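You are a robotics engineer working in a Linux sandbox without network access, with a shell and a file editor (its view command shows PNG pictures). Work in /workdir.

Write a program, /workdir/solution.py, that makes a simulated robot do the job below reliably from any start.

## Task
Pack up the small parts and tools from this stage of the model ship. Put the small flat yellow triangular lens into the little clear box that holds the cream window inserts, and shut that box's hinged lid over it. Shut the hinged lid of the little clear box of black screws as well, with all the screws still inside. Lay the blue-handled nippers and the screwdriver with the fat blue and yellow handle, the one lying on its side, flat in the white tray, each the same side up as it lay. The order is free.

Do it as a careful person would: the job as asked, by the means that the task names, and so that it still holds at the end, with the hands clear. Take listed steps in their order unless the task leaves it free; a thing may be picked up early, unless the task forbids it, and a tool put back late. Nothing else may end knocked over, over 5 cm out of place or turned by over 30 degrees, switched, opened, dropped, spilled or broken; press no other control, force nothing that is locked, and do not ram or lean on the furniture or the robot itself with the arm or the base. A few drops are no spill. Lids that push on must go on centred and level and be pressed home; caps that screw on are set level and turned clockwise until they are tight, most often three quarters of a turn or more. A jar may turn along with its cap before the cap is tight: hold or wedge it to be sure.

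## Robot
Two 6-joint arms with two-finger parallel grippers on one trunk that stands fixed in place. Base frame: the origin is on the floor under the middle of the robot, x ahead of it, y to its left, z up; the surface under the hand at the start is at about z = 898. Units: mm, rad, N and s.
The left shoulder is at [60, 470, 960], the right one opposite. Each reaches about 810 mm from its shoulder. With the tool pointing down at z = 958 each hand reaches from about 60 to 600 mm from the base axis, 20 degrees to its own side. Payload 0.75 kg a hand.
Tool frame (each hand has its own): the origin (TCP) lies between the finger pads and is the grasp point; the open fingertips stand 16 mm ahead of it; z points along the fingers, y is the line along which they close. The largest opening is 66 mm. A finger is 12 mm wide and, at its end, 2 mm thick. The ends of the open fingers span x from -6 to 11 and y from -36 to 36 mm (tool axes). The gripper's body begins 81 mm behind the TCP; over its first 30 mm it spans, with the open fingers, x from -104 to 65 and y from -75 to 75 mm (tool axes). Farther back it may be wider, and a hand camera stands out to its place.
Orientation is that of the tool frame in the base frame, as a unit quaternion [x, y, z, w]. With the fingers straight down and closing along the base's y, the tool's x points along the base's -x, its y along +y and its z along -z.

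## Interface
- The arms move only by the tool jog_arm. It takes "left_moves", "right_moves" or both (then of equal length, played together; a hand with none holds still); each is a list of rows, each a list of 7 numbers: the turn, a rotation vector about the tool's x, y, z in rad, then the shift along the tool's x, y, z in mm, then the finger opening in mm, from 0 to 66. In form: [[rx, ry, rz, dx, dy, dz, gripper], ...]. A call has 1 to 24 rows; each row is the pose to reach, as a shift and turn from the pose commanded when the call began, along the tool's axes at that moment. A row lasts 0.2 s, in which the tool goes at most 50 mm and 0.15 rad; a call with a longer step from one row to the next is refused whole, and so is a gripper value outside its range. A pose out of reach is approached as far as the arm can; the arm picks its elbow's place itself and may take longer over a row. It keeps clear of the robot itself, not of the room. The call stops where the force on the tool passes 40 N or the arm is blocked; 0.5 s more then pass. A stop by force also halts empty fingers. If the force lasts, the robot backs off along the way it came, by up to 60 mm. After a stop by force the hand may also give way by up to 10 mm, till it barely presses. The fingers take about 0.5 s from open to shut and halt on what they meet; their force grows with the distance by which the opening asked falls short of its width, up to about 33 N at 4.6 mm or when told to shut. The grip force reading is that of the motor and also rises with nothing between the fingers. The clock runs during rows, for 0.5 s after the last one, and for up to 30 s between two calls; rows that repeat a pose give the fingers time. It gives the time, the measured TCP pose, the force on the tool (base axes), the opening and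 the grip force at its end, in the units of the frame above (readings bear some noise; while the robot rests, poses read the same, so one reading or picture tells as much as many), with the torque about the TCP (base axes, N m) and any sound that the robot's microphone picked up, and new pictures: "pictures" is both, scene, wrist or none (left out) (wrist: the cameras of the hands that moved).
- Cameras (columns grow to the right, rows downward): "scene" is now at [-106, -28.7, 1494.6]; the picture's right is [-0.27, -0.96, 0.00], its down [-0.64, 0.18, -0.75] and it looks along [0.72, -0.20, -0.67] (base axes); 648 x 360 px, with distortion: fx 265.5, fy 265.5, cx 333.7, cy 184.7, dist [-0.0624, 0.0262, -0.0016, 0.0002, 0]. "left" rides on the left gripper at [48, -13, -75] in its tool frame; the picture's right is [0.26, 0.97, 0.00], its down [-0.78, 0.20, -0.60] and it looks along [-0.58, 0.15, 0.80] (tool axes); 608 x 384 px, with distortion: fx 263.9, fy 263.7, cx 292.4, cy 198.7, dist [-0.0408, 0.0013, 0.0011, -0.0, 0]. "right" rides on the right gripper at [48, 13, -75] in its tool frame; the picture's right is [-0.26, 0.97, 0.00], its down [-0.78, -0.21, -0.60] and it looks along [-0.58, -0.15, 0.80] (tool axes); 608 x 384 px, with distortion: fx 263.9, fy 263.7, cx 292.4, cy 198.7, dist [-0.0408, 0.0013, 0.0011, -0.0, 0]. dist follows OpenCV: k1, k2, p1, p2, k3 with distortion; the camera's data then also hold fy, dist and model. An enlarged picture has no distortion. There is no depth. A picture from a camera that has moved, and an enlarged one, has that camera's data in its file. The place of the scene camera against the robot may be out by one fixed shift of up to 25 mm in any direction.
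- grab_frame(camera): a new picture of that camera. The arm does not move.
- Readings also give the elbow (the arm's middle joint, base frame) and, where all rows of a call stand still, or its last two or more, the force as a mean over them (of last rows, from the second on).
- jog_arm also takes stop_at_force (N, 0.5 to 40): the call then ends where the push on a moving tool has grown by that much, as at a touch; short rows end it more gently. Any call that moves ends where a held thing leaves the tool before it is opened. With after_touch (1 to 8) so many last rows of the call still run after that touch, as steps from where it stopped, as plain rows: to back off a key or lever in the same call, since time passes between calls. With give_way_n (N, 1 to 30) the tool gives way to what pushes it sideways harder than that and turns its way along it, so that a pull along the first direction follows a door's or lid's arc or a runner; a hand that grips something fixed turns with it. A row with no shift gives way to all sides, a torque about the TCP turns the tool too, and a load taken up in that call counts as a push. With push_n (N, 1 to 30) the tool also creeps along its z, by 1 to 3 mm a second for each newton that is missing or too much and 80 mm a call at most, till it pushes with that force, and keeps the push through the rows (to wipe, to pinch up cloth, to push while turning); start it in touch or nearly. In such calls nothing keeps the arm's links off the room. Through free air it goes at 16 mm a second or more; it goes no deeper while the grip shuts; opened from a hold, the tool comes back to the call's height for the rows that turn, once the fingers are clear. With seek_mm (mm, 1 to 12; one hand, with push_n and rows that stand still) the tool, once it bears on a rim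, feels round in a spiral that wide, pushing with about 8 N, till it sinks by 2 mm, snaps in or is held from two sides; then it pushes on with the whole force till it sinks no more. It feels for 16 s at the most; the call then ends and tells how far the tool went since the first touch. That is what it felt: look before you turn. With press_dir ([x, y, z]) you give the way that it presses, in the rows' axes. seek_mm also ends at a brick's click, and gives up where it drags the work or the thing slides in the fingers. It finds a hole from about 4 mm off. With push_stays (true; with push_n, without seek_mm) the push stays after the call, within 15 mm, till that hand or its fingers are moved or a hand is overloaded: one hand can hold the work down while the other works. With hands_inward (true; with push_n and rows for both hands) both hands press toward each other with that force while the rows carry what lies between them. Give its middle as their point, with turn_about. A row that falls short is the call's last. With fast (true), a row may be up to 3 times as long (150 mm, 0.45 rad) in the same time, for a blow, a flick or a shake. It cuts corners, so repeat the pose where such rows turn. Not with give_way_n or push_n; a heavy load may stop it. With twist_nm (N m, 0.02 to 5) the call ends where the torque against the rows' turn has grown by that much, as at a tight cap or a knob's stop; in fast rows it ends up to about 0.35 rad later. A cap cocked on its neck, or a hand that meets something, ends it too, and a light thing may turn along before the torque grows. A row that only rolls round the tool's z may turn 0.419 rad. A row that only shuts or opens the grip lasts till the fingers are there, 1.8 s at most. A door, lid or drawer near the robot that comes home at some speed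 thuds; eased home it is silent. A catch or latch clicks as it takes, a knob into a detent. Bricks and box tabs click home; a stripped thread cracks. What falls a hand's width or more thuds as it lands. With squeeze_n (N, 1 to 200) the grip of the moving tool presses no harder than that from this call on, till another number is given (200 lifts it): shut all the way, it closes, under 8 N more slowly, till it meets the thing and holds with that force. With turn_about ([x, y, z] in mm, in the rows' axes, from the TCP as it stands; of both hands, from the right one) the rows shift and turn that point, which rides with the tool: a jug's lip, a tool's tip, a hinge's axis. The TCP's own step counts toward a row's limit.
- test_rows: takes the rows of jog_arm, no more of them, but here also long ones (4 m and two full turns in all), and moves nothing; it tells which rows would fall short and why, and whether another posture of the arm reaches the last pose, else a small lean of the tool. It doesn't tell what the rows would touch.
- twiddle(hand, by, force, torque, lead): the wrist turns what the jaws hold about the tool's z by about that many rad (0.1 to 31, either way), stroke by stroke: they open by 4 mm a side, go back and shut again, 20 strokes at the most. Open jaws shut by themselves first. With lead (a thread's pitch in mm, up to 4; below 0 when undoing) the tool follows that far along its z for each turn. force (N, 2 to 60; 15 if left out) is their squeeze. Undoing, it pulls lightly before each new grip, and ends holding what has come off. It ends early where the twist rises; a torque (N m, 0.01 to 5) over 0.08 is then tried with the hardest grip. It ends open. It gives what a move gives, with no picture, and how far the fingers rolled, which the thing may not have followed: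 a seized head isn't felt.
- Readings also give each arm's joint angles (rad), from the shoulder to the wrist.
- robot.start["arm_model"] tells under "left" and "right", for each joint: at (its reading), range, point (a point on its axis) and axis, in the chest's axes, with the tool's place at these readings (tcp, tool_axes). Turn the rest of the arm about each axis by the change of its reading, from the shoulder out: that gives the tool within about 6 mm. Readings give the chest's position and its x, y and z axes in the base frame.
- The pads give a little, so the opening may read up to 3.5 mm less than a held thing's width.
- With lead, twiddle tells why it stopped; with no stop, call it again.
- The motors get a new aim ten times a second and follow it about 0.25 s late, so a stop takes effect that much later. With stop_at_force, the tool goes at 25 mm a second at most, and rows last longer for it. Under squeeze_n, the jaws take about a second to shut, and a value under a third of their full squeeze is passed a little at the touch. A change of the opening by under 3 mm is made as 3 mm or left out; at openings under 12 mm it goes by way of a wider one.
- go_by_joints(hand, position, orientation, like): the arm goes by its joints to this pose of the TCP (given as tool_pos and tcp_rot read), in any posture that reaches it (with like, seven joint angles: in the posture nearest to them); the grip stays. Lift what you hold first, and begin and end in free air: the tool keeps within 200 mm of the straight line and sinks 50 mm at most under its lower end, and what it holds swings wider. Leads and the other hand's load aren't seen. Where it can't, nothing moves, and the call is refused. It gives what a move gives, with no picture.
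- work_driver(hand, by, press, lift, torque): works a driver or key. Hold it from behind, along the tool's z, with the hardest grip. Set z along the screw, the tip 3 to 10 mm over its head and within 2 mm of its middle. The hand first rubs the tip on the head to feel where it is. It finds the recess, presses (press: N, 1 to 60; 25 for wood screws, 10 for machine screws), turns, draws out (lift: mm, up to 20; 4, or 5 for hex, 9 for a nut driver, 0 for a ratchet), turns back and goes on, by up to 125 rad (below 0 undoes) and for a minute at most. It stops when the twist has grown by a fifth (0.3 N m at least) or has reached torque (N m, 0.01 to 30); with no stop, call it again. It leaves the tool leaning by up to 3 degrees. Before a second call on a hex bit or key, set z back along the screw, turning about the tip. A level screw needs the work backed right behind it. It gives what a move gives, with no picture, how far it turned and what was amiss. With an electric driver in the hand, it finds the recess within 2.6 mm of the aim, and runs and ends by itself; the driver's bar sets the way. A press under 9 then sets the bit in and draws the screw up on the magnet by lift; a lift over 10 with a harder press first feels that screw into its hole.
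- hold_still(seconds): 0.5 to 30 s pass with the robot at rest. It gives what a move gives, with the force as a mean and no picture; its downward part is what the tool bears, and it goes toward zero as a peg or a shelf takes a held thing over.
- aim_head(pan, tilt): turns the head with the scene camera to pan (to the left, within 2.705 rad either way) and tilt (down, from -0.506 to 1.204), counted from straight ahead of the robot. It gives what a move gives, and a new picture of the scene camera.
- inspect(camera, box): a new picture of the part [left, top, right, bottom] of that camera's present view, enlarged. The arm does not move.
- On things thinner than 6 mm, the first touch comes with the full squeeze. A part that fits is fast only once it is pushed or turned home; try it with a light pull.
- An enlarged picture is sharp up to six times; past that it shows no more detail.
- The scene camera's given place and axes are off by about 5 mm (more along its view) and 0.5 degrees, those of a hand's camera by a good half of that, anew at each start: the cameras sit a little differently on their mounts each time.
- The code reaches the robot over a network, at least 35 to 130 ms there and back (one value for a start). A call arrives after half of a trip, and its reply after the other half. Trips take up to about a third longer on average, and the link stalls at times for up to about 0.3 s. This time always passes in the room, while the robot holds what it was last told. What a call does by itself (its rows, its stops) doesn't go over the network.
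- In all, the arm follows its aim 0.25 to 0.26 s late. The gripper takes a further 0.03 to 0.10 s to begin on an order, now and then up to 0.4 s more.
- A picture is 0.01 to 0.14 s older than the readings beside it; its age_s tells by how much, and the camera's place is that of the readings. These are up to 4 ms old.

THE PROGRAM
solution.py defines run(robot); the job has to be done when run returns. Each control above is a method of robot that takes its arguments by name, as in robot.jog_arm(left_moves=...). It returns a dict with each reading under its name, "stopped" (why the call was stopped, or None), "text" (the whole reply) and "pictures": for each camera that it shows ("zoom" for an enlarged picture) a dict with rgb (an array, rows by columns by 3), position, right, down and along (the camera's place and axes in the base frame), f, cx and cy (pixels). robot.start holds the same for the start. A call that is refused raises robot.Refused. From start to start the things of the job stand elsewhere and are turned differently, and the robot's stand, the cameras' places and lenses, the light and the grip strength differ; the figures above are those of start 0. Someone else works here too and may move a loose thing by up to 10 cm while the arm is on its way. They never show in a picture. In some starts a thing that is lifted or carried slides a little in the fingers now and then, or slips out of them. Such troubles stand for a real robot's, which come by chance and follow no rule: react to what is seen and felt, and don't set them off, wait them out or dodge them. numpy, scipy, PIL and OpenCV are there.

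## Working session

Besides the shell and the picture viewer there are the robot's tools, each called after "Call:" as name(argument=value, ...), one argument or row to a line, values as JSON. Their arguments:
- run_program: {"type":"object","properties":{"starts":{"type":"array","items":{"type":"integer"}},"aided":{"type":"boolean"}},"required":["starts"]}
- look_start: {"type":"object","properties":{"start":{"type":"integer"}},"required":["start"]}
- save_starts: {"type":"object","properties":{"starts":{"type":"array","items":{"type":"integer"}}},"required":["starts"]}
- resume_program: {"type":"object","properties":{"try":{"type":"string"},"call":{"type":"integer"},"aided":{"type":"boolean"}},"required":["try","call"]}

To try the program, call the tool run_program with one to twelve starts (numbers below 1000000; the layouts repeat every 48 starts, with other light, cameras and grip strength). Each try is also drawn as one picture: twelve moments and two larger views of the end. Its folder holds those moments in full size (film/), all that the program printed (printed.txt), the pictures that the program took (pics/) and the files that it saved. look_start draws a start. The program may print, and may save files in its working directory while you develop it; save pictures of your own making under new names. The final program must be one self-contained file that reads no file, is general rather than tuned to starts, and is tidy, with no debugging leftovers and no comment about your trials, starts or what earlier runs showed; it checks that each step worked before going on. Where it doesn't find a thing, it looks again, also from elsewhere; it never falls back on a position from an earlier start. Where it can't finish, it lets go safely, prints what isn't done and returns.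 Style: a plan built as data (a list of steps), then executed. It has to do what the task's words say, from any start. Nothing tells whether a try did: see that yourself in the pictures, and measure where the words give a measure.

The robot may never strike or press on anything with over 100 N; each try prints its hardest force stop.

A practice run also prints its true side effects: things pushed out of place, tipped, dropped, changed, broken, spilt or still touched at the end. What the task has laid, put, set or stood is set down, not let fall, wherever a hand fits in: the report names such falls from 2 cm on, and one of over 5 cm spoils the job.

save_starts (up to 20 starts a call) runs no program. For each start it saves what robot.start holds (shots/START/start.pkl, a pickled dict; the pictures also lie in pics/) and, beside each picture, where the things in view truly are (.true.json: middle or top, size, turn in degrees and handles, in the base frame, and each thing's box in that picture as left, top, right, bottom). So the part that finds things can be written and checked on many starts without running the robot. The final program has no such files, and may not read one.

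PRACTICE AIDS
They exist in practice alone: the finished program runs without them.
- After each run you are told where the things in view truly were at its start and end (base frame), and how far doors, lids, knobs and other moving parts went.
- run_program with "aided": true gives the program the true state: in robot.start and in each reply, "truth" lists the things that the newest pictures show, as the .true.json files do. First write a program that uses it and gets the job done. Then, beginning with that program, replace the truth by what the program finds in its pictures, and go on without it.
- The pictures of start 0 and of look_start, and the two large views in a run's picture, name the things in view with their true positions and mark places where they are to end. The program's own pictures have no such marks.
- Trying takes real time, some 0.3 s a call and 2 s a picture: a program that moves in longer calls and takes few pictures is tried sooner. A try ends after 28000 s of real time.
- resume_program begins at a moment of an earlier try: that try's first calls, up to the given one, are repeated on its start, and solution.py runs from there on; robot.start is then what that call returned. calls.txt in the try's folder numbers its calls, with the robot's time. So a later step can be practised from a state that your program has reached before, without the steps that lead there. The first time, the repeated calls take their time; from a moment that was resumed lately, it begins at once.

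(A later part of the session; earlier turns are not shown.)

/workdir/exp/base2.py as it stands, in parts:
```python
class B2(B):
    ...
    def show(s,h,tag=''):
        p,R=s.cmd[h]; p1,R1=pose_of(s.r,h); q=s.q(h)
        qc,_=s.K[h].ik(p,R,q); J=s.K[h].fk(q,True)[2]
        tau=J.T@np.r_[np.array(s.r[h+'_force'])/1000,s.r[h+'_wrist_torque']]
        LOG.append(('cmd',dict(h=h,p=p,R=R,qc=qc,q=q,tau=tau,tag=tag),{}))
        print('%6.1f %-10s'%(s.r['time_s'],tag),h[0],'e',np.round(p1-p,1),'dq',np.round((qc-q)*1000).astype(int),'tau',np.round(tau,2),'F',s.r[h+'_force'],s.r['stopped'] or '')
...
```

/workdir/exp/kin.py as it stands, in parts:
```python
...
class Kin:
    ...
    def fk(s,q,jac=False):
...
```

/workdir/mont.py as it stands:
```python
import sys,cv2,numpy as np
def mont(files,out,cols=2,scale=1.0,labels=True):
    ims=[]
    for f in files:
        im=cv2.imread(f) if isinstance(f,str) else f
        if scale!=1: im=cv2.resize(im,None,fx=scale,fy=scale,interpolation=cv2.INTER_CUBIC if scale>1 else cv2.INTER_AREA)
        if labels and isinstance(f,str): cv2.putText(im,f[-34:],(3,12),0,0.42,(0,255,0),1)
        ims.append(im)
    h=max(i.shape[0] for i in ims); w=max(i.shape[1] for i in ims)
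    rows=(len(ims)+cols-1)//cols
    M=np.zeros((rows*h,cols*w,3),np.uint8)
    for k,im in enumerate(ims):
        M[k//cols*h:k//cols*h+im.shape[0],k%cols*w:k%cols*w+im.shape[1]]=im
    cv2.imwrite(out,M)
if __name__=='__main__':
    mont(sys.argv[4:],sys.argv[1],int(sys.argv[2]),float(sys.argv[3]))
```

View /workdir/v/a.png

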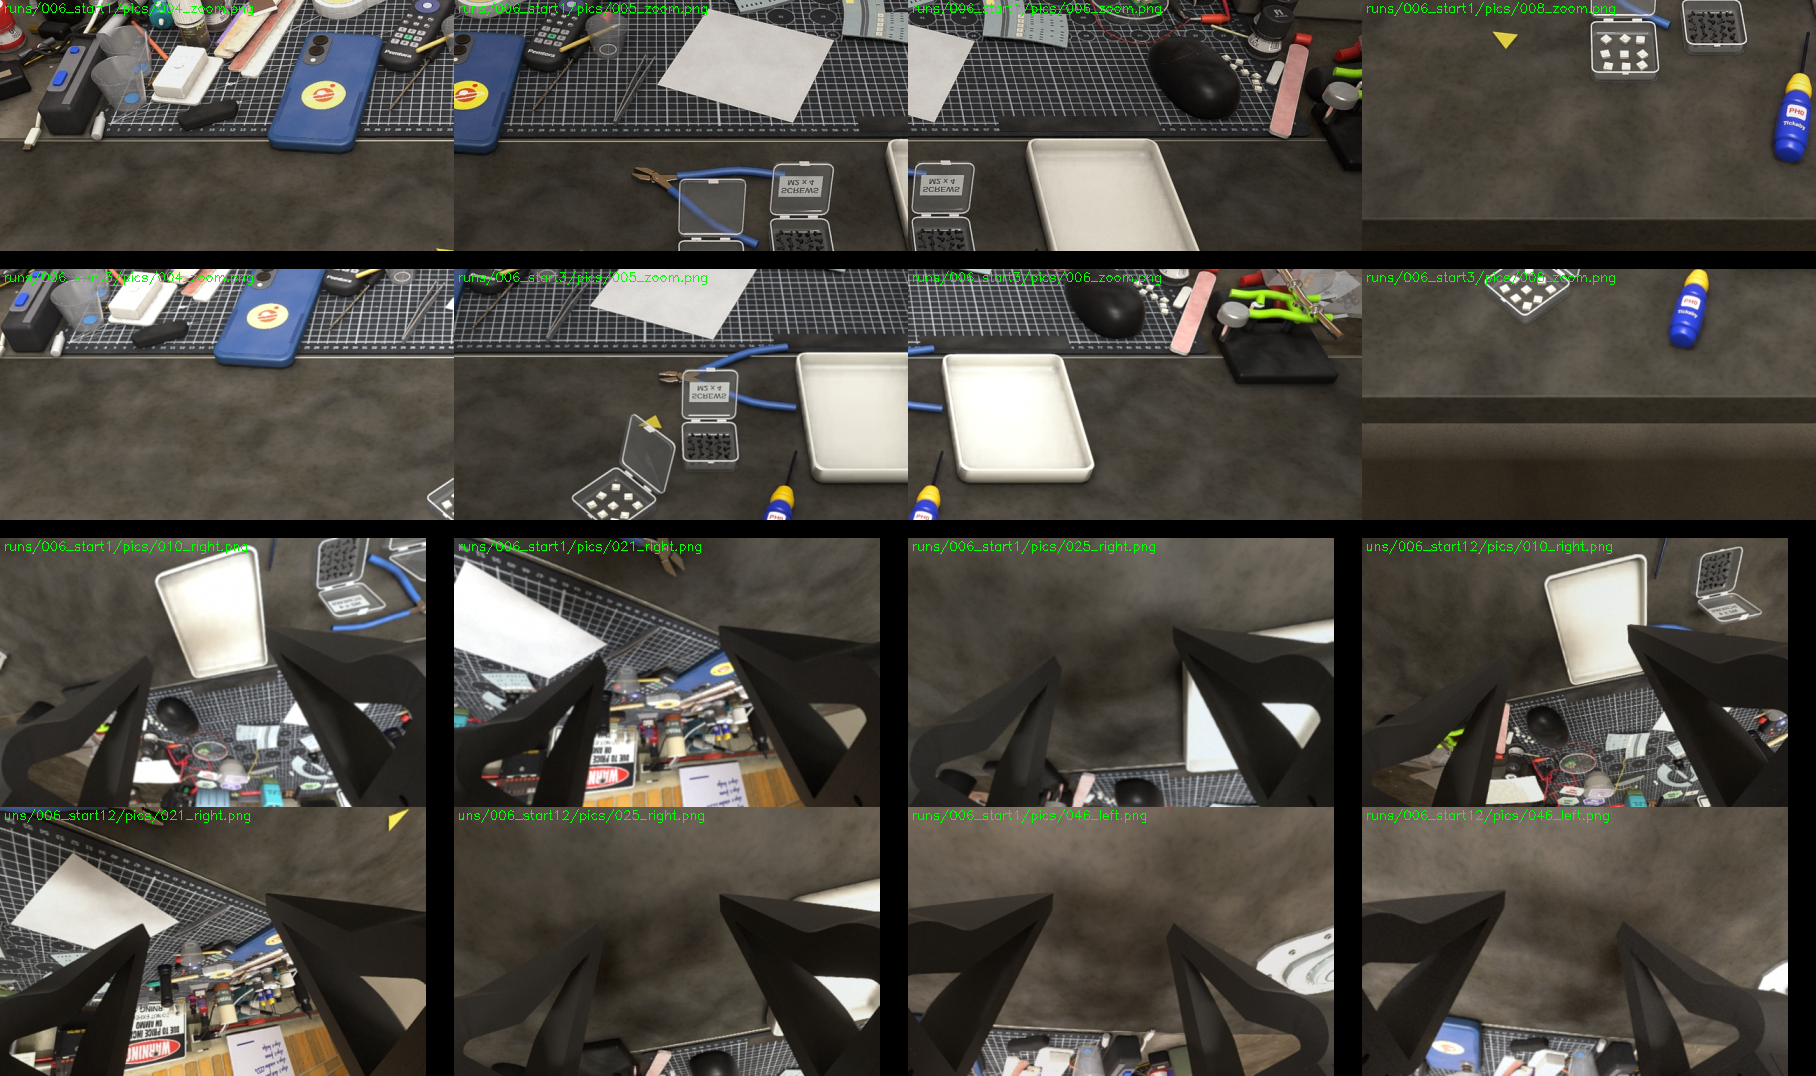

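```bash
cd /workdir; mkdir -p src; cat > src/a_geom.py <<'E'
import copy
import itertools

import cv2
import numpy as np
from scipy import ndimage
from scipy.optimize import least_squares
from scipy.spatial.transform import Rotation

BENCH = 897.0                               # height of the bench top
UP = np.array([0.0, 0.0, 1.0])


# ---------------------------------------------------------------- geometry

def turn(vector):
    return Rotation.from_rotvec(vector).as_matrix()


def rotvec(matrix):
    return Rotation.from_matrix(matrix).as_rotvec()


def heading(angle):
    return np.array([np.cos(angle), np.sin(angle), 0.0])


def wrap(angle, period=2 * np.pi):
    return (angle + period / 2) % period - period / 2


def at_height(xy, height):
    """The point over xy, so many mm above the bench."""
    return np.array([xy[0], xy[1], BENCH + height])


class Pose:
    """A frame: its origin p and its axes, the columns of R."""

    def __init__(self, p=(0, 0, 0), R=np.eye(3)):
        self.p, self.R = np.array(p, float), np.array(R, float)

    def __matmul__(self, other):
        return Pose(self.p + self.R @ other.p, self.R @ other.R)

    def __call__(self, points):
        return np.asarray(points, float) @ self.R.T + self.p

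    def inv(self):
        return Pose(-self.R.T @ self.p, self.R.T)

    def shifted(self, by):
        return Pose(self.p + by, self.R)

    def nudged(self, step):
        """Shifted by step[:3] and turned about its origin by step[3:]."""
        return Pose(self.p + step[:3], turn(step[3:6]) @ self.R)

    def to(self, other):
        """The step that nudges this pose into the other."""
        return np.r_[other.p - self.p, rotvec(other.R @ self.R.T)]

    @property
    def yaw(self):
        return np.arctan2(self.R[1, 0], self.R[0, 0])


def lying(x, y, yaw):
    """The frame of a thing on the bench."""
    return Pose([x, y, BENCH], turn(UP * yaw))


class View:
    """A picture with the camera that took it."""

    def __init__(self, picture):
        self.rgb = picture["rgb"]
        axes = np.array([picture[k] for k in ("right", "down", "along")], float).T
        self.pose = Pose(picture["position"], Rotation.from_matrix(axes).as_matrix())
        self.f = np.array([picture["f"], picture.get("fy", picture["f"])])
        self.centre = np.array([picture["cx"], picture["cy"]])
        self.dist = np.array(picture.get("dist", np.zeros(5)), float)
        self.size = np.array(self.rgb.shape[1::-1])
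        self.clear = np.ones(self.rgb.shape[:2], np.uint8)      # 0 where the fingers are

    def posed(self, pose):
        view = copy.copy(self)
        view.pose = pose
        return view

    def project(self, points):
        c = (np.asarray(points, float) - self.pose.p) @ self.pose.R
        depth = np.maximum(c[..., 2], 1e-2)
        x, y = c[..., 0] / depth, c[..., 1] / depth
        k1, k2, p1, p2, k3 = self.dist
        r2 = np.minimum(x * x + y * y, 3.0)
        gain = 1 + r2 * (k1 + r2 * (k2 + r2 * k3))
        u = x * gain + 2 * p1 * x * y + p2 * (r2 + 2 * x * x)
        v = y * gain + 2 * p2 * x * y + p1 * (r2 + 2 * y * y)
        return np.clip(np.stack([u, v], -1) * self.f + self.centre, -2e4, 2e4)

    def rays(self, pixels):
        """Directions of the pixels, in the camera's axes."""
        K = np.array([[self.f[0], 0, self.centre[0]], [0, self.f[1], self.centre[1]], [0, 0, 1]])
        xy = cv2.undistortPoints(np.asarray(pixels, float).reshape(-1, 1, 2), K, self.dist)[:, 0]
        return np.c_[xy, np.ones(len(xy))]

    def on_level(self, pixels, height=0.0):
        return hit(self.pose, self.rays(pixels), height)

    def sample(self, image, points):
        """The image's values at points in space; 0 outside the picture."""
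        uv = self.project(points).astype(np.float32)
        flat = uv.reshape(1, -1, 2) if uv.ndim == 2 else uv
        out = cv2.remap(image, flat[..., 0], flat[..., 1], cv2.INTER_LINEAR)
        return out[0] if uv.ndim == 2 else out

    def sees(self, points):
        return self.sample(self.clear.astype(np.float32), points) > 0.99


def hit(pose, rays, height=0.0):
    """Where rays from a camera meet the level so high above the bench."""
    d = rays @ pose.R.T
    reach = (BENCH + height - pose.p[2]) / np.minimum(d[:, 2], -1e-3)
    return pose.p + d * reach[:, None]


class Grid:
    """A top view of the bench: rows run along x, columns along y."""

    def __init__(self, low, high, step):
        self.low, self.step = np.array(low[:2], float), step
        self.shape = tuple(np.maximum((np.array(high[:2]) - self.low) / step, 2).astype(int))

    def points(self, height=0.0):
        rows, cols = np.indices(self.shape)
        return np.stack([self.low[0] + rows * self.step, self.low[1] + cols * self.step,
                         np.full(self.shape, BENCH + height)], -1)

    def xy(self, cells):
        return self.low + np.asarray(cells, float) * self.step

    def cells(self, xy):
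        return (np.asarray(xy, float)[..., :2] - self.low) / self.step


def blur(image, sigma):
    return cv2.GaussianBlur(image, (0, 0), sigma)


def grow(mask, radius):
    disc = cv2.getStructuringElement(cv2.MORPH_ELLIPSE, (2 * radius + 1,) * 2)
    return cv2.dilate(mask.astype(np.uint8), disc) > 0
E
cat > src/b_map.py <<'E'


# ---------------------------------------------------------------- where a hand camera truly is
# The arms' readings are degrees off. The mottled bench top, mapped by the scene camera,
# tells the true pose of a hand camera in each picture.

AREA = ((130.0, -470.0), (690.0, 450.0))    # the part of the bench that is mapped


def bare_bench(view):
    """The picture's log brightness, and where it shows nothing with edges or colour."""
    rgb = view.rgb.astype(np.float32)
    grey = np.log(rgb.mean(2) + 12)
    smooth = blur(grey, 1.3)
    slope = np.hypot(cv2.Sobel(smooth, -1, 1, 0), cv2.Sobel(smooth, -1, 0, 1)) / 8
    soft = blur(rgb, 1.5) + 12
    busy = (slope > 0.04) | (soft.max(2) > 1.6 * soft.min(2)) | (soft.min(2) > 205)
    plain = ~grow(busy, 2) & (view.clear > 0)
    plain[:2] = plain[-2:] = plain[:, :2] = plain[:, -2:] = False
    return grey, plain.astype(np.float32)


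def mottle(grey, plain, fine, wide):
    """The pattern between two sizes (in cells), taken from the plain cells alone."""
    def mean(image, sigma):
        return blur(image * plain, sigma) / (blur(plain, sigma) + 1e-4)
    band = mean(grey, fine) - mean(grey, wide)
    return (np.tanh(band / (2 * np.sqrt(mean(band * band, 2 * wide)) + 0.004)) * plain).astype(np.float32)


def top_view(view, layers, grid):
    fine = Grid(grid.low - grid.step / 4, grid.xy(grid.shape) + grid.step / 8, grid.step / 2)
    both = view.sample(np.dstack([layers[0] * layers[1], layers[1]]), fine.points())
    both = cv2.resize(both[:2 * grid.shape[0], :2 * grid.shape[1]], grid.shape[::-1], interpolation=cv2.INTER_AREA)
    return both[..., 0] / (both[..., 1] + 1e-4), (both[..., 1] > 0.9).astype(np.float32)


class BenchMap:
    SCALES = {2.0: (1.0, 5.0), 1.0: (0.9, 5.0)}     # cell size: the band of the pattern

    def __init__(self, views):
        self.patterns = {}
        layers = [bare_bench(view) for view in views]
        for step, band in self.SCALES.items():
            grid = Grid(*AREA, step)
            total, count = np.zeros(grid.shape, np.float32), np.zeros(grid.shape, np.float32)
            for view, layer in zip(views, layers):
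                grey, plain = top_view(view, layer, grid)
                total += mottle(grey, plain, *band)
                count += plain
            self.patterns[step] = total / np.maximum(count, 1)

    def matches(self, view, layers, step, half, search):
        """Rays of the view, and the points of the bench that patches about them show."""
        w, h = view.size
        rim = [(u, v) for u in np.linspace(0, w, 9) for v in np.linspace(0, h, 7)]
        far = 2.2 * (view.pose.p[2] - BENCH)
        seen = np.clip(view.on_level(rim)[:, :2], view.pose.p[:2] - far, view.pose.p[:2] + far)
        whole = Grid(*AREA, step)
        first, last = (np.clip(whole.cells(c), 0, whole.shape).astype(int) for c in (seen.min(0), seen.max(0)))
        if min(last - first) < 2 * half + 2:
            return np.zeros((0, 3)), np.zeros((0, 3))
        grid = Grid(whole.xy(first), whole.xy(last), step)
        grey, plain = top_view(view, layers, grid)
        pattern = mottle(grey, plain, *self.SCALES[step])
        known = np.pad(self.patterns[step], search)
        stride = max(half // 2, int(np.sqrt(plain.sum() / 400)))
        places, shifts = [], []
        for i, j in itertools.product(*(range(0, n - 2 * half, stride) for n in grid.shape)):
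            cut = np.s_[i:i + 2 * half + 1, j:j + 2 * half + 1]
            if plain[cut].mean() < 0.55:
                continue
            a, b = first + (i, j)
            window = known[a:a + 2 * (half + search) + 1, b:b + 2 * (half + search) + 1]
            score = cv2.matchTemplate(window, pattern[cut], cv2.TM_CCORR)
            power = cv2.matchTemplate(window * window, plain[cut], cv2.TM_CCORR)
            score /= np.sqrt((np.maximum(power, 0) + 0.02 * plain[cut].sum()) * (pattern[cut] ** 2).sum() + 1e-6)
            r, c = np.unravel_index(score.argmax(), score.shape)
            if score[r, c] < 0.38 or not (0 < r < 2 * search and 0 < c < 2 * search):
                continue
            peak = [(lo - hi) / (2 * (lo + hi - 2 * top) - 1e-9)
                    for lo, top, hi in (score[r - 1:r + 2, c], score[r, c - 1:c + 2])]
            places.append(np.array([i, j]) + ndimage.center_of_mass(plain[cut]))
            shifts.append(np.array([r, c]) + peak - search)
        if not places:
            return np.zeros((0, 3)), np.zeros((0, 3))
        level = np.full(len(places), BENCH)
        rays = (np.c_[grid.xy(places), level] - view.pose.p) @ view.pose.R
        return rays / rays[:, 2:], np.c_[grid.xy(np.add(places, shifts)), level]

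    def locate(self, view, doubt):
        """The view's true pose, the matches that bear it out and the covariance of the pose;
        None if it doesn't show enough of the bench. doubt: how far off it may be (mm, rad)."""
        layers, prior = bare_bench(view), view.pose
        spread = doubt[0] + doubt[1] * 1.5 * (prior.p[2] - BENCH)
        passes = [(2.0, 11, int(spread + 4), 3.0), (1.0, 12, 7, 1.0), (1.0, 10, 3, 0.5), (1.0, 10, 2, 0.4)]
        weights = 1 / np.repeat([doubt[0] + 80 * doubt[1], doubt[1]], 3)
        pose = prior
        for number, (step, half, search, slack) in enumerate(passes):
            rays, points = self.matches(view.posed(pose), layers, step, half, search)
            if number == 0:
                keep = consensus(hit(pose, rays)[:, :2], points[:, :2], slack + 25 * doubt[1])
                if keep.sum() < 5:
                    continue
                rays, points = rays[keep], points[keep]
            if len(rays) < 5:
                return None

            def misfit(x):
                gaps = (hit(prior.nudged(x), rays) - points)[:, :2] / slack
                return np.r_[gaps.ravel(), x * weights]
            fit = least_squares(misfit, prior.to(pose), loss="cauchy", x_scale=1 / weights, max_nfev=25)
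            pose = prior.nudged(fit.x)
        good = np.linalg.norm(hit(pose, rays) - points, axis=1) < 0.8
        if good.sum() < 12 or good.mean() < 0.55:
            return None
        return pose, rays[good], points[good], np.linalg.inv(fit.jac.T @ fit.jac)


def consensus(source, target, slack):
    """The largest set of matches that one modest affine map explains."""
    if len(source) < 5:
        return np.zeros(len(source), bool)
    picks = np.random.default_rng(0).integers(len(source), size=(3000, 3))
    rows = np.c_[source - source.mean(0), np.ones(len(source))]
    picks = picks[np.abs(np.linalg.det(rows[picks])) > 200]
    maps = np.linalg.solve(rows[picks], (target - source)[picks])
    maps = maps[np.abs(maps[:, :2]).max((1, 2)) < 0.3]
    if not len(maps):
        return np.zeros(len(source), bool)
    agree = np.linalg.norm(rows @ maps - (target - source), axis=2) < slack
    return agree[agree.sum(1).argmax()]
E
cat > dev.py <<'E'
import glob,pickle,sys,time,json,os
for f in sorted(glob.glob('/workdir/src/*.py')): exec(compile(open(f).read(),f,'exec'))
from mont import mont
np.set_printoptions(precision=2,suppress=True,linewidth=190)
def load(run): return pickle.load(open(f'/workdir/runs/{run}/log.pkl','rb'))
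def tool_of(r,h): return Pose(r[h+'_tool_pos'],Rotation.from_quat(r[h+'_tcp_rot']).as_matrix())
E
cat > t4.py <<'E'
from dev import *
for run in sys.argv[1:]:
    L=load(run)
    t=time.time()
    M=BenchMap([View(r['pictures']['zoom']) for n,k,r in L if n=='inspect']); print(run,'map',time.time()-t)
    cv2.imwrite('v/map.png',np.clip(128+127*M.patterns[1.0],0,255).astype(np.uint8)[::-1,::-1])
    err={}; out=[]
    for n,k,r in L:
        if n!='jog_arm' or not r.get('pictures'): continue
        for h,pic in r['pictures'].items():
            v=View(pic); T=tool_of(r,h); mount=T.inv()@v.pose
            t=time.time()
            if h in err: res=M.locate(v.posed(T.nudged(err[h])@mount),(10,0.06))
            else: res=M.locate(v,(20,0.1))
            if res is None: print(h,T.p,'FAIL'); continue
            Tt=res[0]@mount.inv(); e=T.to(Tt); err[h]=e
            rms=np.sqrt(((hit(res[0],res[1])-res[2])**2).sum(1).mean())
            print(h[0],T.p.round(),np.array(r[h+'_joint angles']),e[:3].round(1),np.degrees(e[3:]).round(1),len(res[1]),'%.2f'%rms,np.degrees(np.sqrt(np.diag(res[3])[3:])),'%.1fs'%(time.time()-t))
            out.append((h,r,T,mount,res))
    pickle.dump([(h,{k:v for k,v in r.items() if k!='pictures'},(T.p,T.R),(m.p,m.R),(res[0].p,res[0].R),res[1],res[2]) for h,r,T,m,res in out],open(f'v/loc_{run}.pkl','wb'))
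E
python3 t4.py 006_start0 006_start1
```

```text
006_start0 map 1.5011286735534668
r [ 380. -254. 1083.] [0.59 0.09 0.   1.38 0.01 1.67 0.59] [13.2 11.5 -4. ] [-2.6  0.8 -2.3] 202 0.40 [0.03 0.05 0.01] 0.9s
r [ 382. -252. 1008.] [0.59 0.1  0.   1.62 0.01 1.41 0.59] [12.8 11.8 -5. ] [-2.6  0.7 -1.8] 187 0.44 [0.04 0.04 0.02] 0.8s
r [ 380. -250. 1005.] [ 0.6   0.1   0.    1.62  0.01  1.4  -0.2 ] [13.  14.4 -5.5] [-2.5  0.6 -1.9] 154 0.45 [0.02 0.03 0.02] 0.7s
r [ 380. -250. 1003.] [0.6  0.11 0.   1.63 0.01 1.4  1.39] [10.9  9.8 -4.4] [-2.5  0.7 -1.7] 181 0.44 [0.03 0.04 0.03] 0.7s
r [ 380. -250. 1002.] [ 0.6   0.11  0.    1.63  0.01  1.4  -1.  ] [10.7 16.2 -5.3] [-2.6  0.6 -1.9] 146 0.42 [0.03 0.03 0.03] 0.8s
r [ 380. -250. 1002.] [0.6  0.11 0.   1.63 0.01 1.4  0.59] [12.8 11.8 -4.8] [-2.5  0.6 -1.8] 186 0.45 [0.04 0.04 0.02] 0.7s
r [ 451.  -99. 1014.] [0.76 0.74 0.   0.58 0.01 1.81 0.76] [14.2 13.7 -5.2] [-2.7  0.6 -2.6] 134 0.46 [0.03 0.07 0.02] 0.7s
r [451. -97. 995.] [0.76 0.47 0.   1.15 0.   1.26 0.06] [15.1 17.3 -6.8] [-2.2  0.5 -2. ] 193 0.41 [0.03 0.04 0.03] 0.8s
r [ 479.   -4. 1011.] [0.84 0.67 0.   0.8  0.   1.17 0.04] [16.4 20.4 -7. ] [-1.8  0.7 -2.1] 244 0.39 [0.03 0.04 0.03] 0.7s
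r [353. -48. 995.] [ 0.96  0.61  0.    0.89 -0.    1.68  0.96] [14.5 13.6 -4.9] [-2.7 -0.4 -2.2] 192 0.42 [0.02 0.04 0.02] 0.8s
r [ 332. -356. 1006.] [ 0.39 -0.18  0.    1.96  0.01  1.38  0.38] [11.1 10.8 -5.5] [-2.4  1.  -1.7] 229 0.43 [0.05 0.04 0.02] 0.8s
r [ 331. -357.  945.] [ 0.39 -0.14  0.    2.13  0.01  1.14  0.38] [11.4 11.1 -5.4] [-2.1  1.2 -1.3] 238 0.44 [0.04 0.03 0.02] 0.7s
r [ 328. -359.  961.] [ 0.38 -0.15  0.    2.08  0.01  1.24  0.38] [11.1 10.9 -5.4] [-2.3  1.1 -1.3] 243 0.44 [0.04 0.03 0.02] 0.7s
r [ 328. -358.  962.] [ 0.38 -0.15  0.    2.08  0.02  1.24  0.38] [11.2 10.8 -5.3] [-2.3  1.1 -1.4] 179 0.44 [0.05 0.03 0.03] 0.7s
l [ 380.  251. 1082.] [0.59 0.1  0.   1.38 0.01 1.66 0.6 ] [ 8.2 22.2  1.5] [-0.4 -2.4 -4.1] 264 0.44 [0.03 0.05 0.02] 0.9s
l [ 380.  250. 1008.] [0.6  0.1  0.   1.62 0.01 1.41 0.6 ] [ 8.2 22.3 -0.1] [-0.3 -2.4 -4.2] 233 0.40 [0.04 0.04 0.03] 0.7s
l [ 380.  250. 1005.] [0.6  0.1  0.   1.63 0.01 1.4  1.39] [ 7.1 22.6 -0.7] [-0.2 -2.3 -4.2] 274 0.38 [0.03 0.03 0.02] 0.7s
l [ 380.  250. 1004.] [ 0.6   0.1   0.    1.63  0.01  1.4  -0.2 ] [ 8.8 21.5  0.6] [-0.4 -2.2 -4.3] 222 0.36 [0.02 0.03 0.02] 0.8s
l [ 380.  250. 1004.] [ 0.6   0.1   0.    1.63  0.01  1.4  -0.99] [ 9.  20.4  0.5] [-0.5 -2.2 -4.3] 209 0.39 [0.02 0.03 0.02] 0.7s
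l [ 379.  250. 1002.] [0.6  0.1  0.   1.64 0.01 1.39 0.59] [ 8.4 22.6 -0.2] [-0.4 -2.4 -4.3] 247 0.43 [0.04 0.04 0.03] 0.7s
l [ 450.  101. 1013.] [0.75 0.71 0.   0.64 0.01 1.78 0.75] [ 7.9 18.7 -0.5] [-0.7 -2.5 -4.1] 215 0.37 [0.02 0.05 0.02] 0.7s
l [450.  98. 995.] [0.76 0.46 0.   1.16 0.   1.25 0.07] [ 9.1 17.8  2.5] [ 0.  -2.8 -4.1] 218 0.39 [0.04 0.04 0.03] 0.6s
l [ 479.    4. 1014.] [0.84 0.67 0.   0.8  0.01 1.18 0.04] [ 8.3 16.   4. ] [ 0.3 -3.5 -3.7] 198 0.34 [0.04 0.04 0.03] 0.6s
l [353.  50. 996.] [ 0.96  0.6   0.    0.9  -0.    1.67  0.96] [ 5.8 16.4 -1.2] [-1.1 -2.  -4.2] 195 0.41 [0.02 0.03 0.02] 0.8s
l [ 330.  358. 1008.] [ 0.39 -0.19  0.    1.96  0.01  1.39  0.38] [ 7.8 26.3  1. ] [ 0.1 -2.2 -4.2] 252 0.37 [0.03 0.03 0.02] 0.7s
l [330. 358. 946.] [ 0.38 -0.15  0.    2.13  0.01  1.15  0.38] [ 7.7 26.5 -0.5] [ 0.1 -2.2 -4.3] 289 0.38 [0.03 0.03 0.02] 0.6s
l [329. 359. 963.] [ 0.38 -0.15  0.    2.07  0.01  1.24  0.38] [ 7.6 26.5 -0.3] [ 0.1 -2.3 -4.3] 285 0.34 [0.03 0.03 0.02] 0.6s
l [329. 359. 964.] [ 0.38 -0.15  0.    2.07  0.01  1.24  0.38] [ 7.7 26.3 -0.3] [ 0.1 -2.3 -4.3] 197 0.38 [0.06 0.04 0.03] 0.6s
006_start1 map 1.4636857509613037
r [ 378. -253. 1081.] [0.59 0.09 0.   1.39 0.01 1.66 0.59] [ -4.7 -19.    1.5] [-4.  -1.4 -0.9] 169 0.35 [0.04 0.07 0.02] 0.9s
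r [ 381. -250. 1006.] [0.6  0.1  0.   1.62 0.01 1.4  0.59] [ -4.9 -18.9   1.2] [-3.9 -1.5  0.1] 147 0.31 [0.05 0.06 0.03] 0.7s
r [ 381. -250. 1005.] [ 0.6   0.1   0.    1.62  0.01  1.4  -0.19] [ -4.2 -20.5   1. ] [-4.1 -1.4  0.1] 113 0.37 [0.03 0.04 0.02] 0.6s
r [ 380. -250. 1003.] [0.6  0.11 0.   1.63 0.01 1.4  1.4 ] [ -4.3 -17.2   0.8] [-3.9 -1.5  0.2] 214 0.34 [0.03 0.03 0.02] 0.7s
r [ 380. -250. 1002.] [ 0.6   0.11  0.    1.63  0.01  1.4  -1.  ] [ -2.6 -21.    1. ] [-4.2 -1.5  0.1] 115 0.45 [0.03 0.03 0.03] 0.7s
r [ 380. -250. 1002.] [0.6  0.11 0.   1.63 0.01 1.4  0.59] [ -5.  -18.9   0.8] [-4.  -1.5  0.2] 143 0.31 [0.06 0.07 0.03] 0.7s
r [ 451. -101. 1012.] [0.75 0.73 0.   0.62 0.01 1.79 0.75] [ -7.3 -15.6  -0.1] [-3.6 -2.2 -1.6] 125 0.39 [0.02 0.08 0.02] 0.7s
r [450. -98. 995.] [0.76 0.46 0.   1.16 0.01 1.25 0.06] [ -5.6 -16.5  -1.4] [-3.4 -1.8 -0.3] 124 0.39 [0.05 0.07 0.03] 0.7s
r [ 479.   -2. 1010.] [0.84 0.68 0.   0.79 0.   1.18 0.04] [ -7.  -15.2  -2.8] [-3.  -1.7 -0.8] 315 0.32 [0.03 0.05 0.03] 0.7s
r [352. -49. 996.] [ 0.96  0.6   0.    0.9  -0.    1.67  0.96] [ -5.3 -16.2   0.5] [-3.1 -2.7 -0.9] 108 0.34 [0.03 0.06 0.02] 0.7s
r [ 330. -357. 1006.] [ 0.39 -0.19  0.    1.96  0.01  1.38  0.39] [ -6.  -21.1   1.2] [-4.3 -0.8  0.4] 194 0.36 [0.08 0.06 0.03] 0.7s
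r [ 330. -359.  944.] [ 0.39 -0.15  0.    2.14  0.01  1.14  0.38] [ -5.7 -20.4   0.9] [-4.  -0.6  1.2] 253 0.39 [0.06 0.04 0.03] 0.6s
r [ 327. -360.  962.] [ 0.39 -0.16  0.    2.08  0.01  1.24  0.38] [ -5.6 -21.1   1. ] [-4.1 -0.6  1. ] 240 0.36 [0.05 0.04 0.02] 0.6s
r [ 327. -360.  962.] [ 0.38 -0.16  0.    2.08  0.01  1.24  0.38] [ -5.8 -21.    1. ] [-4.1 -0.6  1. ] 161 0.36 [0.08 0.05 0.03] 0.6s
l [ 378.  253. 1081.] [0.59 0.08 0.   1.4  0.02 1.65 0.59] [ -1.2 -10.1  -0.8] [ 6.4 -3.   2. ] 287 0.31 [0.03 0.03 0.01] 0.9s
l [ 380.  250. 1007.] [0.59 0.1  0.   1.63 0.02 1.4  0.59] [-1.2 -9.7 -1.5] [ 6.3 -3.   0.4] 262 0.29 [0.03 0.04 0.02] 0.7s
l [ 380.  250. 1004.] [0.59 0.1  0.   1.63 0.01 1.4  1.39] [ -1.3 -10.1  -1.5] [ 6.4 -3.   0.4] 251 0.28 [0.03 0.03 0.02] 0.6s
l [ 380.  250. 1004.] [ 0.59  0.1   0.    1.63  0.01  1.4  -0.21] [-1.  -9.4 -1.3] [ 6.1 -3.1  0.4] 218 0.31 [0.02 0.05 0.02] 0.7s
l [ 380.  250. 1003.] [ 0.59  0.1   0.    1.63  0.01  1.4  -1.01] [-0.3 -9.4 -1.2] [ 6.  -2.9  0.4] 220 0.32 [0.02 0.02 0.02] 0.7s
l [ 380.  250. 1003.] [0.6  0.1  0.   1.63 0.01 1.4  0.59] [-1.3 -9.8 -1.5] [ 6.3 -3.1  0.3] 254 0.29 [0.03 0.04 0.02] 0.7s
l [ 450.  101. 1014.] [0.75 0.72 0.   0.63 0.01 1.78 0.75] [ -4.  -14.9  -3. ] [ 5.7 -3.7  3. ] 238 0.29 [0.02 0.05 0.02] 0.7s
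l [450.  98. 997.] [0.76 0.46 0.   1.16 0.01 1.25 0.06] [ -3.1 -15.1  -4. ] [ 5.  -3.3  1.1] 145 0.32 [0.07 0.11 0.05] 0.6s
l [ 480.    3. 1012.] [0.84 0.68 0.   0.79 0.01 1.18 0.04] [ -6.  -18.1  -5.5] [ 4.3 -3.2  2. ] 131 0.30 [0.09 0.09 0.06] 0.6s
l [353.  49. 998.] [ 0.96  0.59  0.    0.9  -0.    1.67  0.96] [ -2.3 -14.5  -3. ] [ 5.  -5.1  2. ] 228 0.30 [0.02 0.03 0.02] 0.8s
l [ 331.  358. 1007.] [ 0.38 -0.19  0.    1.96  0.02  1.38  0.38] [-1.8 -6.4 -0.4] [ 6.8 -1.8  0.1] 238 0.28 [0.05 0.04 0.03] 0.6s
l [331. 358. 945.] [ 0.38 -0.15  0.    2.13  0.02  1.14  0.38] [-2.8 -7.  -1.2] [ 6.3 -1.6 -1.1] 283 0.34 [0.03 0.03 0.02] 0.6s
l [327. 360. 962.] [ 0.38 -0.16  0.    2.08  0.02  1.24  0.38] [-2.4 -6.2 -1. ] [ 6.6 -1.7 -0.8] 297 0.32 [0.03 0.03 0.02] 0.6s
l [328. 360. 963.] [ 0.38 -0.16  0.    2.08  0.02  1.24  0.37] [-2.3 -6.6 -0.8] [ 6.7 -1.6 -0.8] 214 0.34 [0.06 0.04 0.03] 0.6s
```

```bash
cd /workdir; python3 t4.py 006_start3 006_start12 | grep -c FAIL; cat > t5.py <<'E'
from dev import *
sys.path.insert(0,'exp'); from kin import Kin
for run in sys.argv[1:]:
    L=load(run); st=L[0][2]
    D=pickle.load(open(f'v/loc_{run}.pkl','rb'))
    K={h:Kin(st['arm_model'][h]) for h in('left','right')}
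    sc=[View(r['pictures']['zoom']) for n,k,r in L if n=='inspect'][0].pose
    obs=[]
    for h,r,T,m,P,rays,pts in D:
        s=(pts-sc.p)@sc.R
        obs.append((h,np.array(r[h+'_joint angles'])[Kin.IDX],Pose(*T),Pose(*m),Pose(*P),rays[::3],s[::3]))
    # step 1: bundle scene tilt
    def inner(scn):
        res=[];poses=[]
        for h,q,T,m,P,rays,s in obs:
            pts=hit(scn,s)
            f=least_squares(lambda x:(hit(P.nudged(x),rays)-pts)[:,:2].ravel(),np.zeros(6),x_scale=[1,1,1,.01,.01,.01],method='lm')
            res.append(f.fun);poses.append(P.nudged(f.x))
        return np.concatenate(res),poses
    f=least_squares(lambda x:inner(sc.nudged(np.r_[0,0,0,x,0]))[0],np.zeros(2),diff_step=None,x_scale=.01,method='lm')
    sc2=sc.nudged(np.r_[0,0,0,f.x,0]); res,poses=inner(sc2)
    print(run,'scene tilt',np.degrees(f.x),'rms',res.std(),inner(sc)[0].std())
    for h in('left','right'):
        O=[(o,P) for o,P in zip(obs,poses) if o[0]==h]
        def model(x,q,T,m):
            J=K[h].fk(q,True)[2]
            sag=np.zeros(6); sag[1]=x[18]*-J[2,1]/500; sag[2]=x[19]*-J[2,2]/300; sag[4]=x[20]*-J[2,4]/200
            d=Pose(*K[h].fk(q)).to(Pose(*K[h].fk(q+x[:6]+sag)))
            return T.nudged(d)
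        def fun(x,raw=False):
            out=[]
            for (hh,q,T,m,P0,_,_),P in O:
                Tm=model(x,q,T,m)
                Pw=P.shifted(x[6:9]); Pw=Pose(Pw.p*1,Pw.R); c=np.array([400,0,897.]); Pw=Pose(c+turn(UP*x[10])@(Pw.p-c)*(1+x[9]),turn(UP*x[10])@Pw.R)
                e=(Tm@Pose(x[12:15],turn(x[15:18]))).to(Pw@m.inv())
                out.append(e)
            out=np.array(out)
            if raw: return out
            return np.r_[(out/[.5,.5,.5,.002,.002,.002]).ravel(),x/np.r_[[.07]*6,[15,15,3],.03,.01,1,[3]*3,[.005]*3,[.03]*3]]
        g=least_squares(fun,np.zeros(21)); x=g.x; o=fun(x,True)
        print(' ',h,'dq',np.degrees(x[:6]),'map',x[6:9],'sc%.1f%% yaw%.2f'%(100*x[9],np.degrees(x[10])),'mount',x[12:15],np.degrees(x[15:18]),'sag',np.degrees(x[18:]))
        print('      res',o[:,:3].std(0),np.degrees(o[:,3:].std(0)))
E
python3 t5.py 006_start0 006_start1 006_start3 006_start12
```

```text
0
006_start0 scene tilt [-0.27  0.13] rms 0.24969814723401806 0.28303173469252657
  left dq [-0.14  0.43 -0.24 -0.7  -2.32 -4.12] map [  5.14 -16.21   0.8 ] sc-1.3% yaw0.08 mount [-1.66  1.53  1.48] [-0.08 -0.06  0.02] sag [-0.18  0.14 -0.14]
      res [0.13 0.12 0.18] [0.04 0.04 0.03]
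  right dq [ 0.61  0.01  0.05 -1.75  2.06  2.54] map [-13.14 -18.94   2.28] sc-1.2% yaw-0.01 mount [-3.82 -1.37  4.26] [ 0.05 -0.03  0.01] sag [ 0.19 -0.15 -0.28]
      res [0.13 0.11 0.14] [0.03 0.05 0.02]
006_start1 scene tilt [-0.08  0.02] rms 0.23072788230055424 0.2329495294172412
  left dq [ 2.24 -0.09  0.55 -6.73  1.12  3.56] map [ 2.62 19.85  1.39] sc-0.2% yaw-0.16 mount [0.46 0.19 0.28] [-0.18 -0.16 -0.02] sag [ 0.43 -0.61  0.23]
      res [0.19 0.23 0.22] [0.07 0.08 0.07]
  right dq [ 1.29  0.17 -0.14 -4.3   1.2   1.83] map [ 4.44 12.16  0.61] sc-0.4% yaw-0.08 mount [ 2.07 -0.26 -0.49] [-0.09  0.09  0.01] sag [ 0.11 -0.19  0.14]
      res [0.22 0.17 0.2 ] [0.06 0.08 0.05]
006_start3 scene tilt [0.07 0.35] rms 0.21822278095254358 0.2597181786998157
  left dq [-0.68 -0.02 -0.13  1.75 -2.22 -1.68] map [-8.48 -8.79  1.02] sc1.1% yaw0.17 mount [-3.89  0.44 -0.6 ] [ 0.29 -0.17  0.01] sag [-0.11  0.21 -0.23]
      res [0.13 0.16 0.26] [0.06 0.04 0.03]
  right dq [ 1.97  0.09  0.32 -6.55 -1.51  1.17] map [-10.55 -13.65   0.3 ] sc1.0% yaw-0.04 mount [-3.31 -0.46 -0.67] [ 0.28 -0.01  0.01] sag [ 0.49 -0.42 -0.01]
      res [0.35 0.48 0.38] [0.08 0.05 0.08]
006_start12 scene tilt [-0.06 -0.12] rms 0.23094823349805213 0.2368133152050081
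  left dq [ 0.   -0.25 -0.01 -1.84 -0.78 -1.23] map [-4.83 -3.81  2.55] sc-1.0% yaw0.09 mount [ 0.69  1.96 -4.18] [-0.01 -0.26  0.01] sag [ 0.03  0.5  -1.  ]
      res [0.16 0.23 0.13] [0.08 0.05 0.03]
  right dq [-0.32 -0.08  0.09  2.64  0.31 -2.51] map [-17.17  -3.36   1.31] sc-1.3% yaw-0.18 mount [-0.23  0.09  0.88] [-0.03  0.15 -0.01] sag [-0.13  0.16 -0.31]
      res [0.09 0.21 0.07] [0.03 0.04 0.06]
```

```bash
cd /workdir; cat > src/c_arm.py <<'E'


# ---------------------------------------------------------------- the arms

class Trouble(Exception):
    """A step did not go as it should."""


def tool_axes(closing, lean=0.0, roll=0.0):
    """Fingers down, closing along the heading; leaning them moves their tips away from the camera's side."""
    return turn(UP * (closing - np.pi / 2)) @ turn([roll, 0, 0]) @ turn([0, np.pi - lean, 0])


def about(axis, angle):
    c, s = np.cos(angle), np.sin(angle)
    return np.array([[c, 0, s], [0, 1, 0], [-s, 0, c]] if axis == "y" else [[c, -s, 0], [s, c, 0], [0, 0, 1]])


class Arm:
    """Joints: turn, shoulder (from upright), elbow (from straight), forearm roll, wrist, spin.
    Its errors are joint offsets (6), sag (3), a shift of its foot (3) and the camera's seat (6)."""

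    LIMITS = np.array([[-2.9, 2.9], [-1.0, 1.39], [0.28, 2.8], [-1.5, 1.5], [0.35, 2.12], [-2.9, 2.9]])
    DOUBT = np.r_[0.04, 0.01, 0.01, 0.08, 0.05, 0.06, [0.006] * 3, 10, 10, 4, [2.5] * 3, [0.004] * 3]
    DRIFT = np.r_[[0.0004] * 6, [0] * 3, [0.15] * 3, [0] * 6]
    FRICTION = np.array([[0.003, 0.012, 0.005, 0.003, 0.006, 0.006],      # lag of each joint, going up
                         [0.003, 0.016, 0.011, 0.003, 0.004, 0.006]])     # and going down

    def __init__(self, robot, name):
        self.robot, self.name, self.side = robot, name, 1 if name == "left" else -1
        model = robot.start["arm_model"][name]
        joints = np.array([model["point"][i] for i in (1, 3, 5)] + [model["tcp"]])
        self.shoulder = joints[0] + robot.start["chest position"]
        self.links = np.linalg.norm(np.diff(joints, axis=0), axis=1)
        self.errors, self.cov = np.zeros(18), np.diag(self.DOUBT ** 2)
        self.opening = 66.0
        self.read(robot.start)
        self.mount = self.forward(self.q).inv() @ View(robot.start["pictures"][name]).pose
        self.command = self.q
        self.going = np.zeros(6)

    # -- kinematics

    def forward(self, q):
        base = about("z", q[0])
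        upper, fore = base @ about("y", q[1]), base @ about("y", q[1] + q[2])
        hand = fore @ about("z", q[3]) @ about("y", q[4]) @ about("z", q[5])
        return Pose(self.shoulder + self.links @ [upper[:, 2], fore[:, 2], hand[:, 2]], hand)

    def inverse(self, pose):
        upper, fore, hand = self.links
        x, y, z = pose.p - hand * pose.R[:, 2] - self.shoulder
        out, bearing = np.hypot(x, y), np.arctan2(y, x)
        elbow = np.arccos(np.clip((out ** 2 + z ** 2 - upper ** 2 - fore ** 2) / (2 * upper * fore), -1, 1))
        shoulder = np.arctan2(out, z) - np.arctan2(fore * np.sin(elbow), upper + fore * np.cos(elbow))
        W = (about("z", bearing) @ about("y", shoulder + elbow)).T @ pose.R
        return np.array([bearing, shoulder, elbow, np.arctan2(W[1, 2], W[0, 2]),
                         np.arccos(np.clip(W[2, 2], -1, 1)), np.arctan2(W[2, 1], -W[2, 0])])

    @staticmethod
    def offsets(q, errors):
        lever = np.sin([q[1], q[1] + q[2], q[1] + q[2] + q[4]])
        sag = errors[6:9] * [lever @ [0.55, 0.35, 0.1], lever @ [0, 0.75, 0.25], lever[2]]
        return errors[:6] + [0, sag[0], sag[1], 0, sag[2], 0]

    def tool_at(self, q, errors=None):
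        errors = self.errors if errors is None else errors
        return self.forward(q + self.offsets(q, errors)).shifted(errors[9:12])

    def camera_at(self, q, errors=None):
        errors = self.errors if errors is None else errors
        return self.tool_at(q, errors) @ self.mount.nudged(errors[12:])

    def joints_for(self, pose):
        """The readings at which the tool truly has this pose."""
        q = self.inverse(pose.shifted(-self.errors[9:12]))
        return q - self.offsets(q - self.errors[:6], self.errors)

    def reaches(self, pose, margin=0.0):
        q = self.joints_for(pose)
        return bool(np.all(q > self.LIMITS[:, 0] + margin) and np.all(q < self.LIMITS[:, 1] - margin))

    @property
    def tool(self):
        return self.tool_at(self.q)

    # -- readings

    def read(self, reply):
        self.reply = reply
        axes = Rotation.from_quat(reply[self.name + "_tcp_rot"]).as_matrix()
        self.q = self.inverse(Pose(reply[self.name + "_tool_pos"], axes))
        self.width = reply[self.name + "_gripper_width"]
        self.force = np.array(reply[self.name + "_force"])

    def learn(self, camera, cov):
        """Kalman update of the errors from one true pose of the camera."""
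        self.cov = self.cov + np.diag(self.DRIFT ** 2)
        guess = self.camera_at(self.q)
        H = np.array([guess.to(self.camera_at(self.q, self.errors + d)) / 1e-4 for d in 1e-4 * np.eye(18)]).T
        S = H @ self.cov @ H.T + 9 * cov + np.diag([0.1] * 3 + [0.0007] * 3) ** 2
        gain = self.cov @ H.T @ np.linalg.inv(S)
        self.errors = self.errors + gain @ guess.to(camera)
        self.cov = (np.eye(18) - gain @ H) @ self.cov

    # -- motion

    def send(self, commands, **options):
        """Plays joint commands, one a row; tells why it was stopped, if it was."""
        for first in range(0, len(commands), 20):
            part, back = commands[first:first + 20], self.forward(self.command).inv()
            steps = [back @ self.forward(q) for q in part]
            rows = [[*map(float, rotvec(s.R)), *map(float, s.p), float(self.opening)] for s in steps]
            self.read(self.robot.jog_arm(**{self.name + "_moves": rows}, **options))
            self.command = part[-1]
            if self.reply["stopped"]:
                self.command, self.going = self.q, np.zeros(6)
                return self.reply["stopped"]
        return None

    def lag(self, going):
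        return going * np.where(going > 0, *self.FRICTION)

    def follow(self, poses, speed=150.0, **options):
        """Moves the tool through the poses along straight lines, leading each joint by its friction."""
        track, last = [], self.q
        for pose in poses:
            start, goal = self.tool_at(last), self.joints_for(pose)
            if not self.reaches(pose, -0.12):
                raise Trouble(f"the {self.name} arm doesn't reach {np.round(pose.p)}")
            swing = np.abs(goal - last) @ [1, 0, 0, 1, 0, 1] + abs((goal - last) @ [0, 1, 1, 0, 1, 0])
            count = int(np.ceil(max(np.linalg.norm(pose.p - start.p) / min(0.2 * speed, 32), swing / 0.1, 1)))
            for t in np.arange(1, count + 1) / count:
                between = self.tool_at(last + t * (goal - last))
                q = self.joints_for(Pose(start.p + t * (pose.p - start.p), between.R))
                track.append(q if q[2] > 0.2 else last + t * (goal - last))
            last = goal
        commands, at = [], self.q
        for q in track:
            moves = np.abs(q - at) > 0.0007
            self.going = np.where(moves, np.sign(q - at), self.going)
            at = np.where(moves, q, at)
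            commands.append(q + self.lag(self.going))
        return self.send(self.spaced(commands), **options)

    def spaced(self, commands):
        """The commands, with more between them where a step is too long for one row."""
        rows, last = [], self.command
        for q in commands:
            step = self.forward(last).to(self.forward(q))
            count = int(max(np.linalg.norm(step[:3]) / 42, np.linalg.norm(step[3:]) / 0.125)) + 1
            rows += [last + (q - last) * (k + 1) / count for k in range(count)]
            last = q
        return rows

    def settle(self, pose, within=0.7, tries=5):
        """Trims the joints till the tool rests at the pose."""
        for _ in range(tries):
            off = self.tool.to(pose)
            if np.linalg.norm(off[:3]) < within and np.linalg.norm(off[3:]) < 0.012:
                break
            miss = self.joints_for(pose) - self.q
            going = np.where(np.abs(miss) > [0.0005, 0.0005, 0.0008, 0.0015, 0.0015, 0.004], np.sign(miss), 0)
            command = np.where(going * self.going > 0, self.command + miss, self.q + miss + self.lag(going))
            self.going = going
            if self.send(self.spaced([command])):
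                raise Trouble(f"the {self.name} arm was stopped: {self.reply['stopped']}")

    def grip(self, opening, **options):
        self.opening = opening
        self.going = np.zeros(6)
        self.send(self.spaced([self.q]) + [self.q] * 2, **options)

    def jump(self, pose):
        """Goes by the joints, through free air; afterwards the command is known exactly."""
        q = self.joints_for(pose)
        goal = self.forward(q)
        self.read(self.robot.go_by_joints(hand=self.name, position=goal.p.tolist(),
                                          orientation=Rotation.from_matrix(goal.R).as_quat().tolist()))
        self.command, self.going = q, np.zeros(6)

    def view(self, box=None):
        """A picture of the hand's camera, or an enlarged part of it, posed as the arm's model has it."""
        if box is None:
            self.read(self.robot.hold_still(seconds=0.5))
            view = View(self.robot.grab_frame(camera=self.name)["pictures"][self.name])
        else:
            view = View(self.robot.inspect(camera=self.name, box=box)["pictures"]["zoom"])
        return view.posed(self.camera_at(self.q))
E
cat > exp/devwrap.py <<'E'


# ---- development only
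import pickle as _pk, builtins as _bi, traceback as _tb
_LOG=[]; _OUT=open('out.txt','w')
def dbg(*a):
    _bi.print(*a,file=_OUT); _OUT.flush()
class _Spy:
    def __init__(s,robot):
        s._r=robot; s.start=robot.start; s.Refused=robot.Refused; s.n=0; _LOG.append(('start',{},dict(robot.start)))
    def __getattr__(s,name):
        f=getattr(s._r,name)
        def g(**k):
            r=f(**k); s.n+=1; _LOG.append((name,k,r)); return r
        return g
_run=run
def run(robot):
    np.set_printoptions(precision=2,suppress=True,linewidth=190)
    try: _run(_Spy(robot))
    except Exception: dbg(_tb.format_exc()); print(_tb.format_exc()[-600:])
    finally: _pk.dump(_LOG,open('log.pkl','wb'))
E
cat > exp/e4.py <<'E'
def run(robot):
    rng=np.random.default_rng(1)
    for name in('right','left'):
        a=Arm(robot,name); s=a.side
        a.jump(Pose([330,300*s,1080],tool_axes(np.pi/2)))
        dbg(a.reply['text'][:200])
        for i in range(14):
            while True:
                P=Pose([rng.uniform(280,480),s*rng.uniform(-20,300),rng.uniform(1010,1050)],tool_axes(np.pi/2+rng.uniform(-1,1),rng.uniform(0,.3)))
                if a.reaches(P,0.05): break
            for P2 in(P,P.shifted([0,0,-15]),P.shifted([3,-2,-15])):
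                a.follow([P2]); e=[a.tool.to(P2)[:3]]
                _LOG.append(('lag',dict(h=name,q=a.q,c=a.command,g=a.going,d=a.joints_for(P2)),{}))
                for k in range(4):
                    n=robot.n; a.settle(P2,tries=1)
                    if robot.n==n: break
                    e.append(a.tool.to(P2)[:3])
                dbg(name[0],P2.p.round(),*[x.round(1) for x in e])
        a.jump(Pose([210,430*s,1110],tool_axes(np.pi/2)))
    dbg(robot.grab_frame(camera='left').keys())
E
cat src/*.py exp/e4.py exp/devwrap.py > solution.py
cat > last.sh <<'E'
ls -d /workdir/runs/$(ls /workdir/runs | tail -1 | cut -c1-3)_*
E
```

```text
(no output)
```

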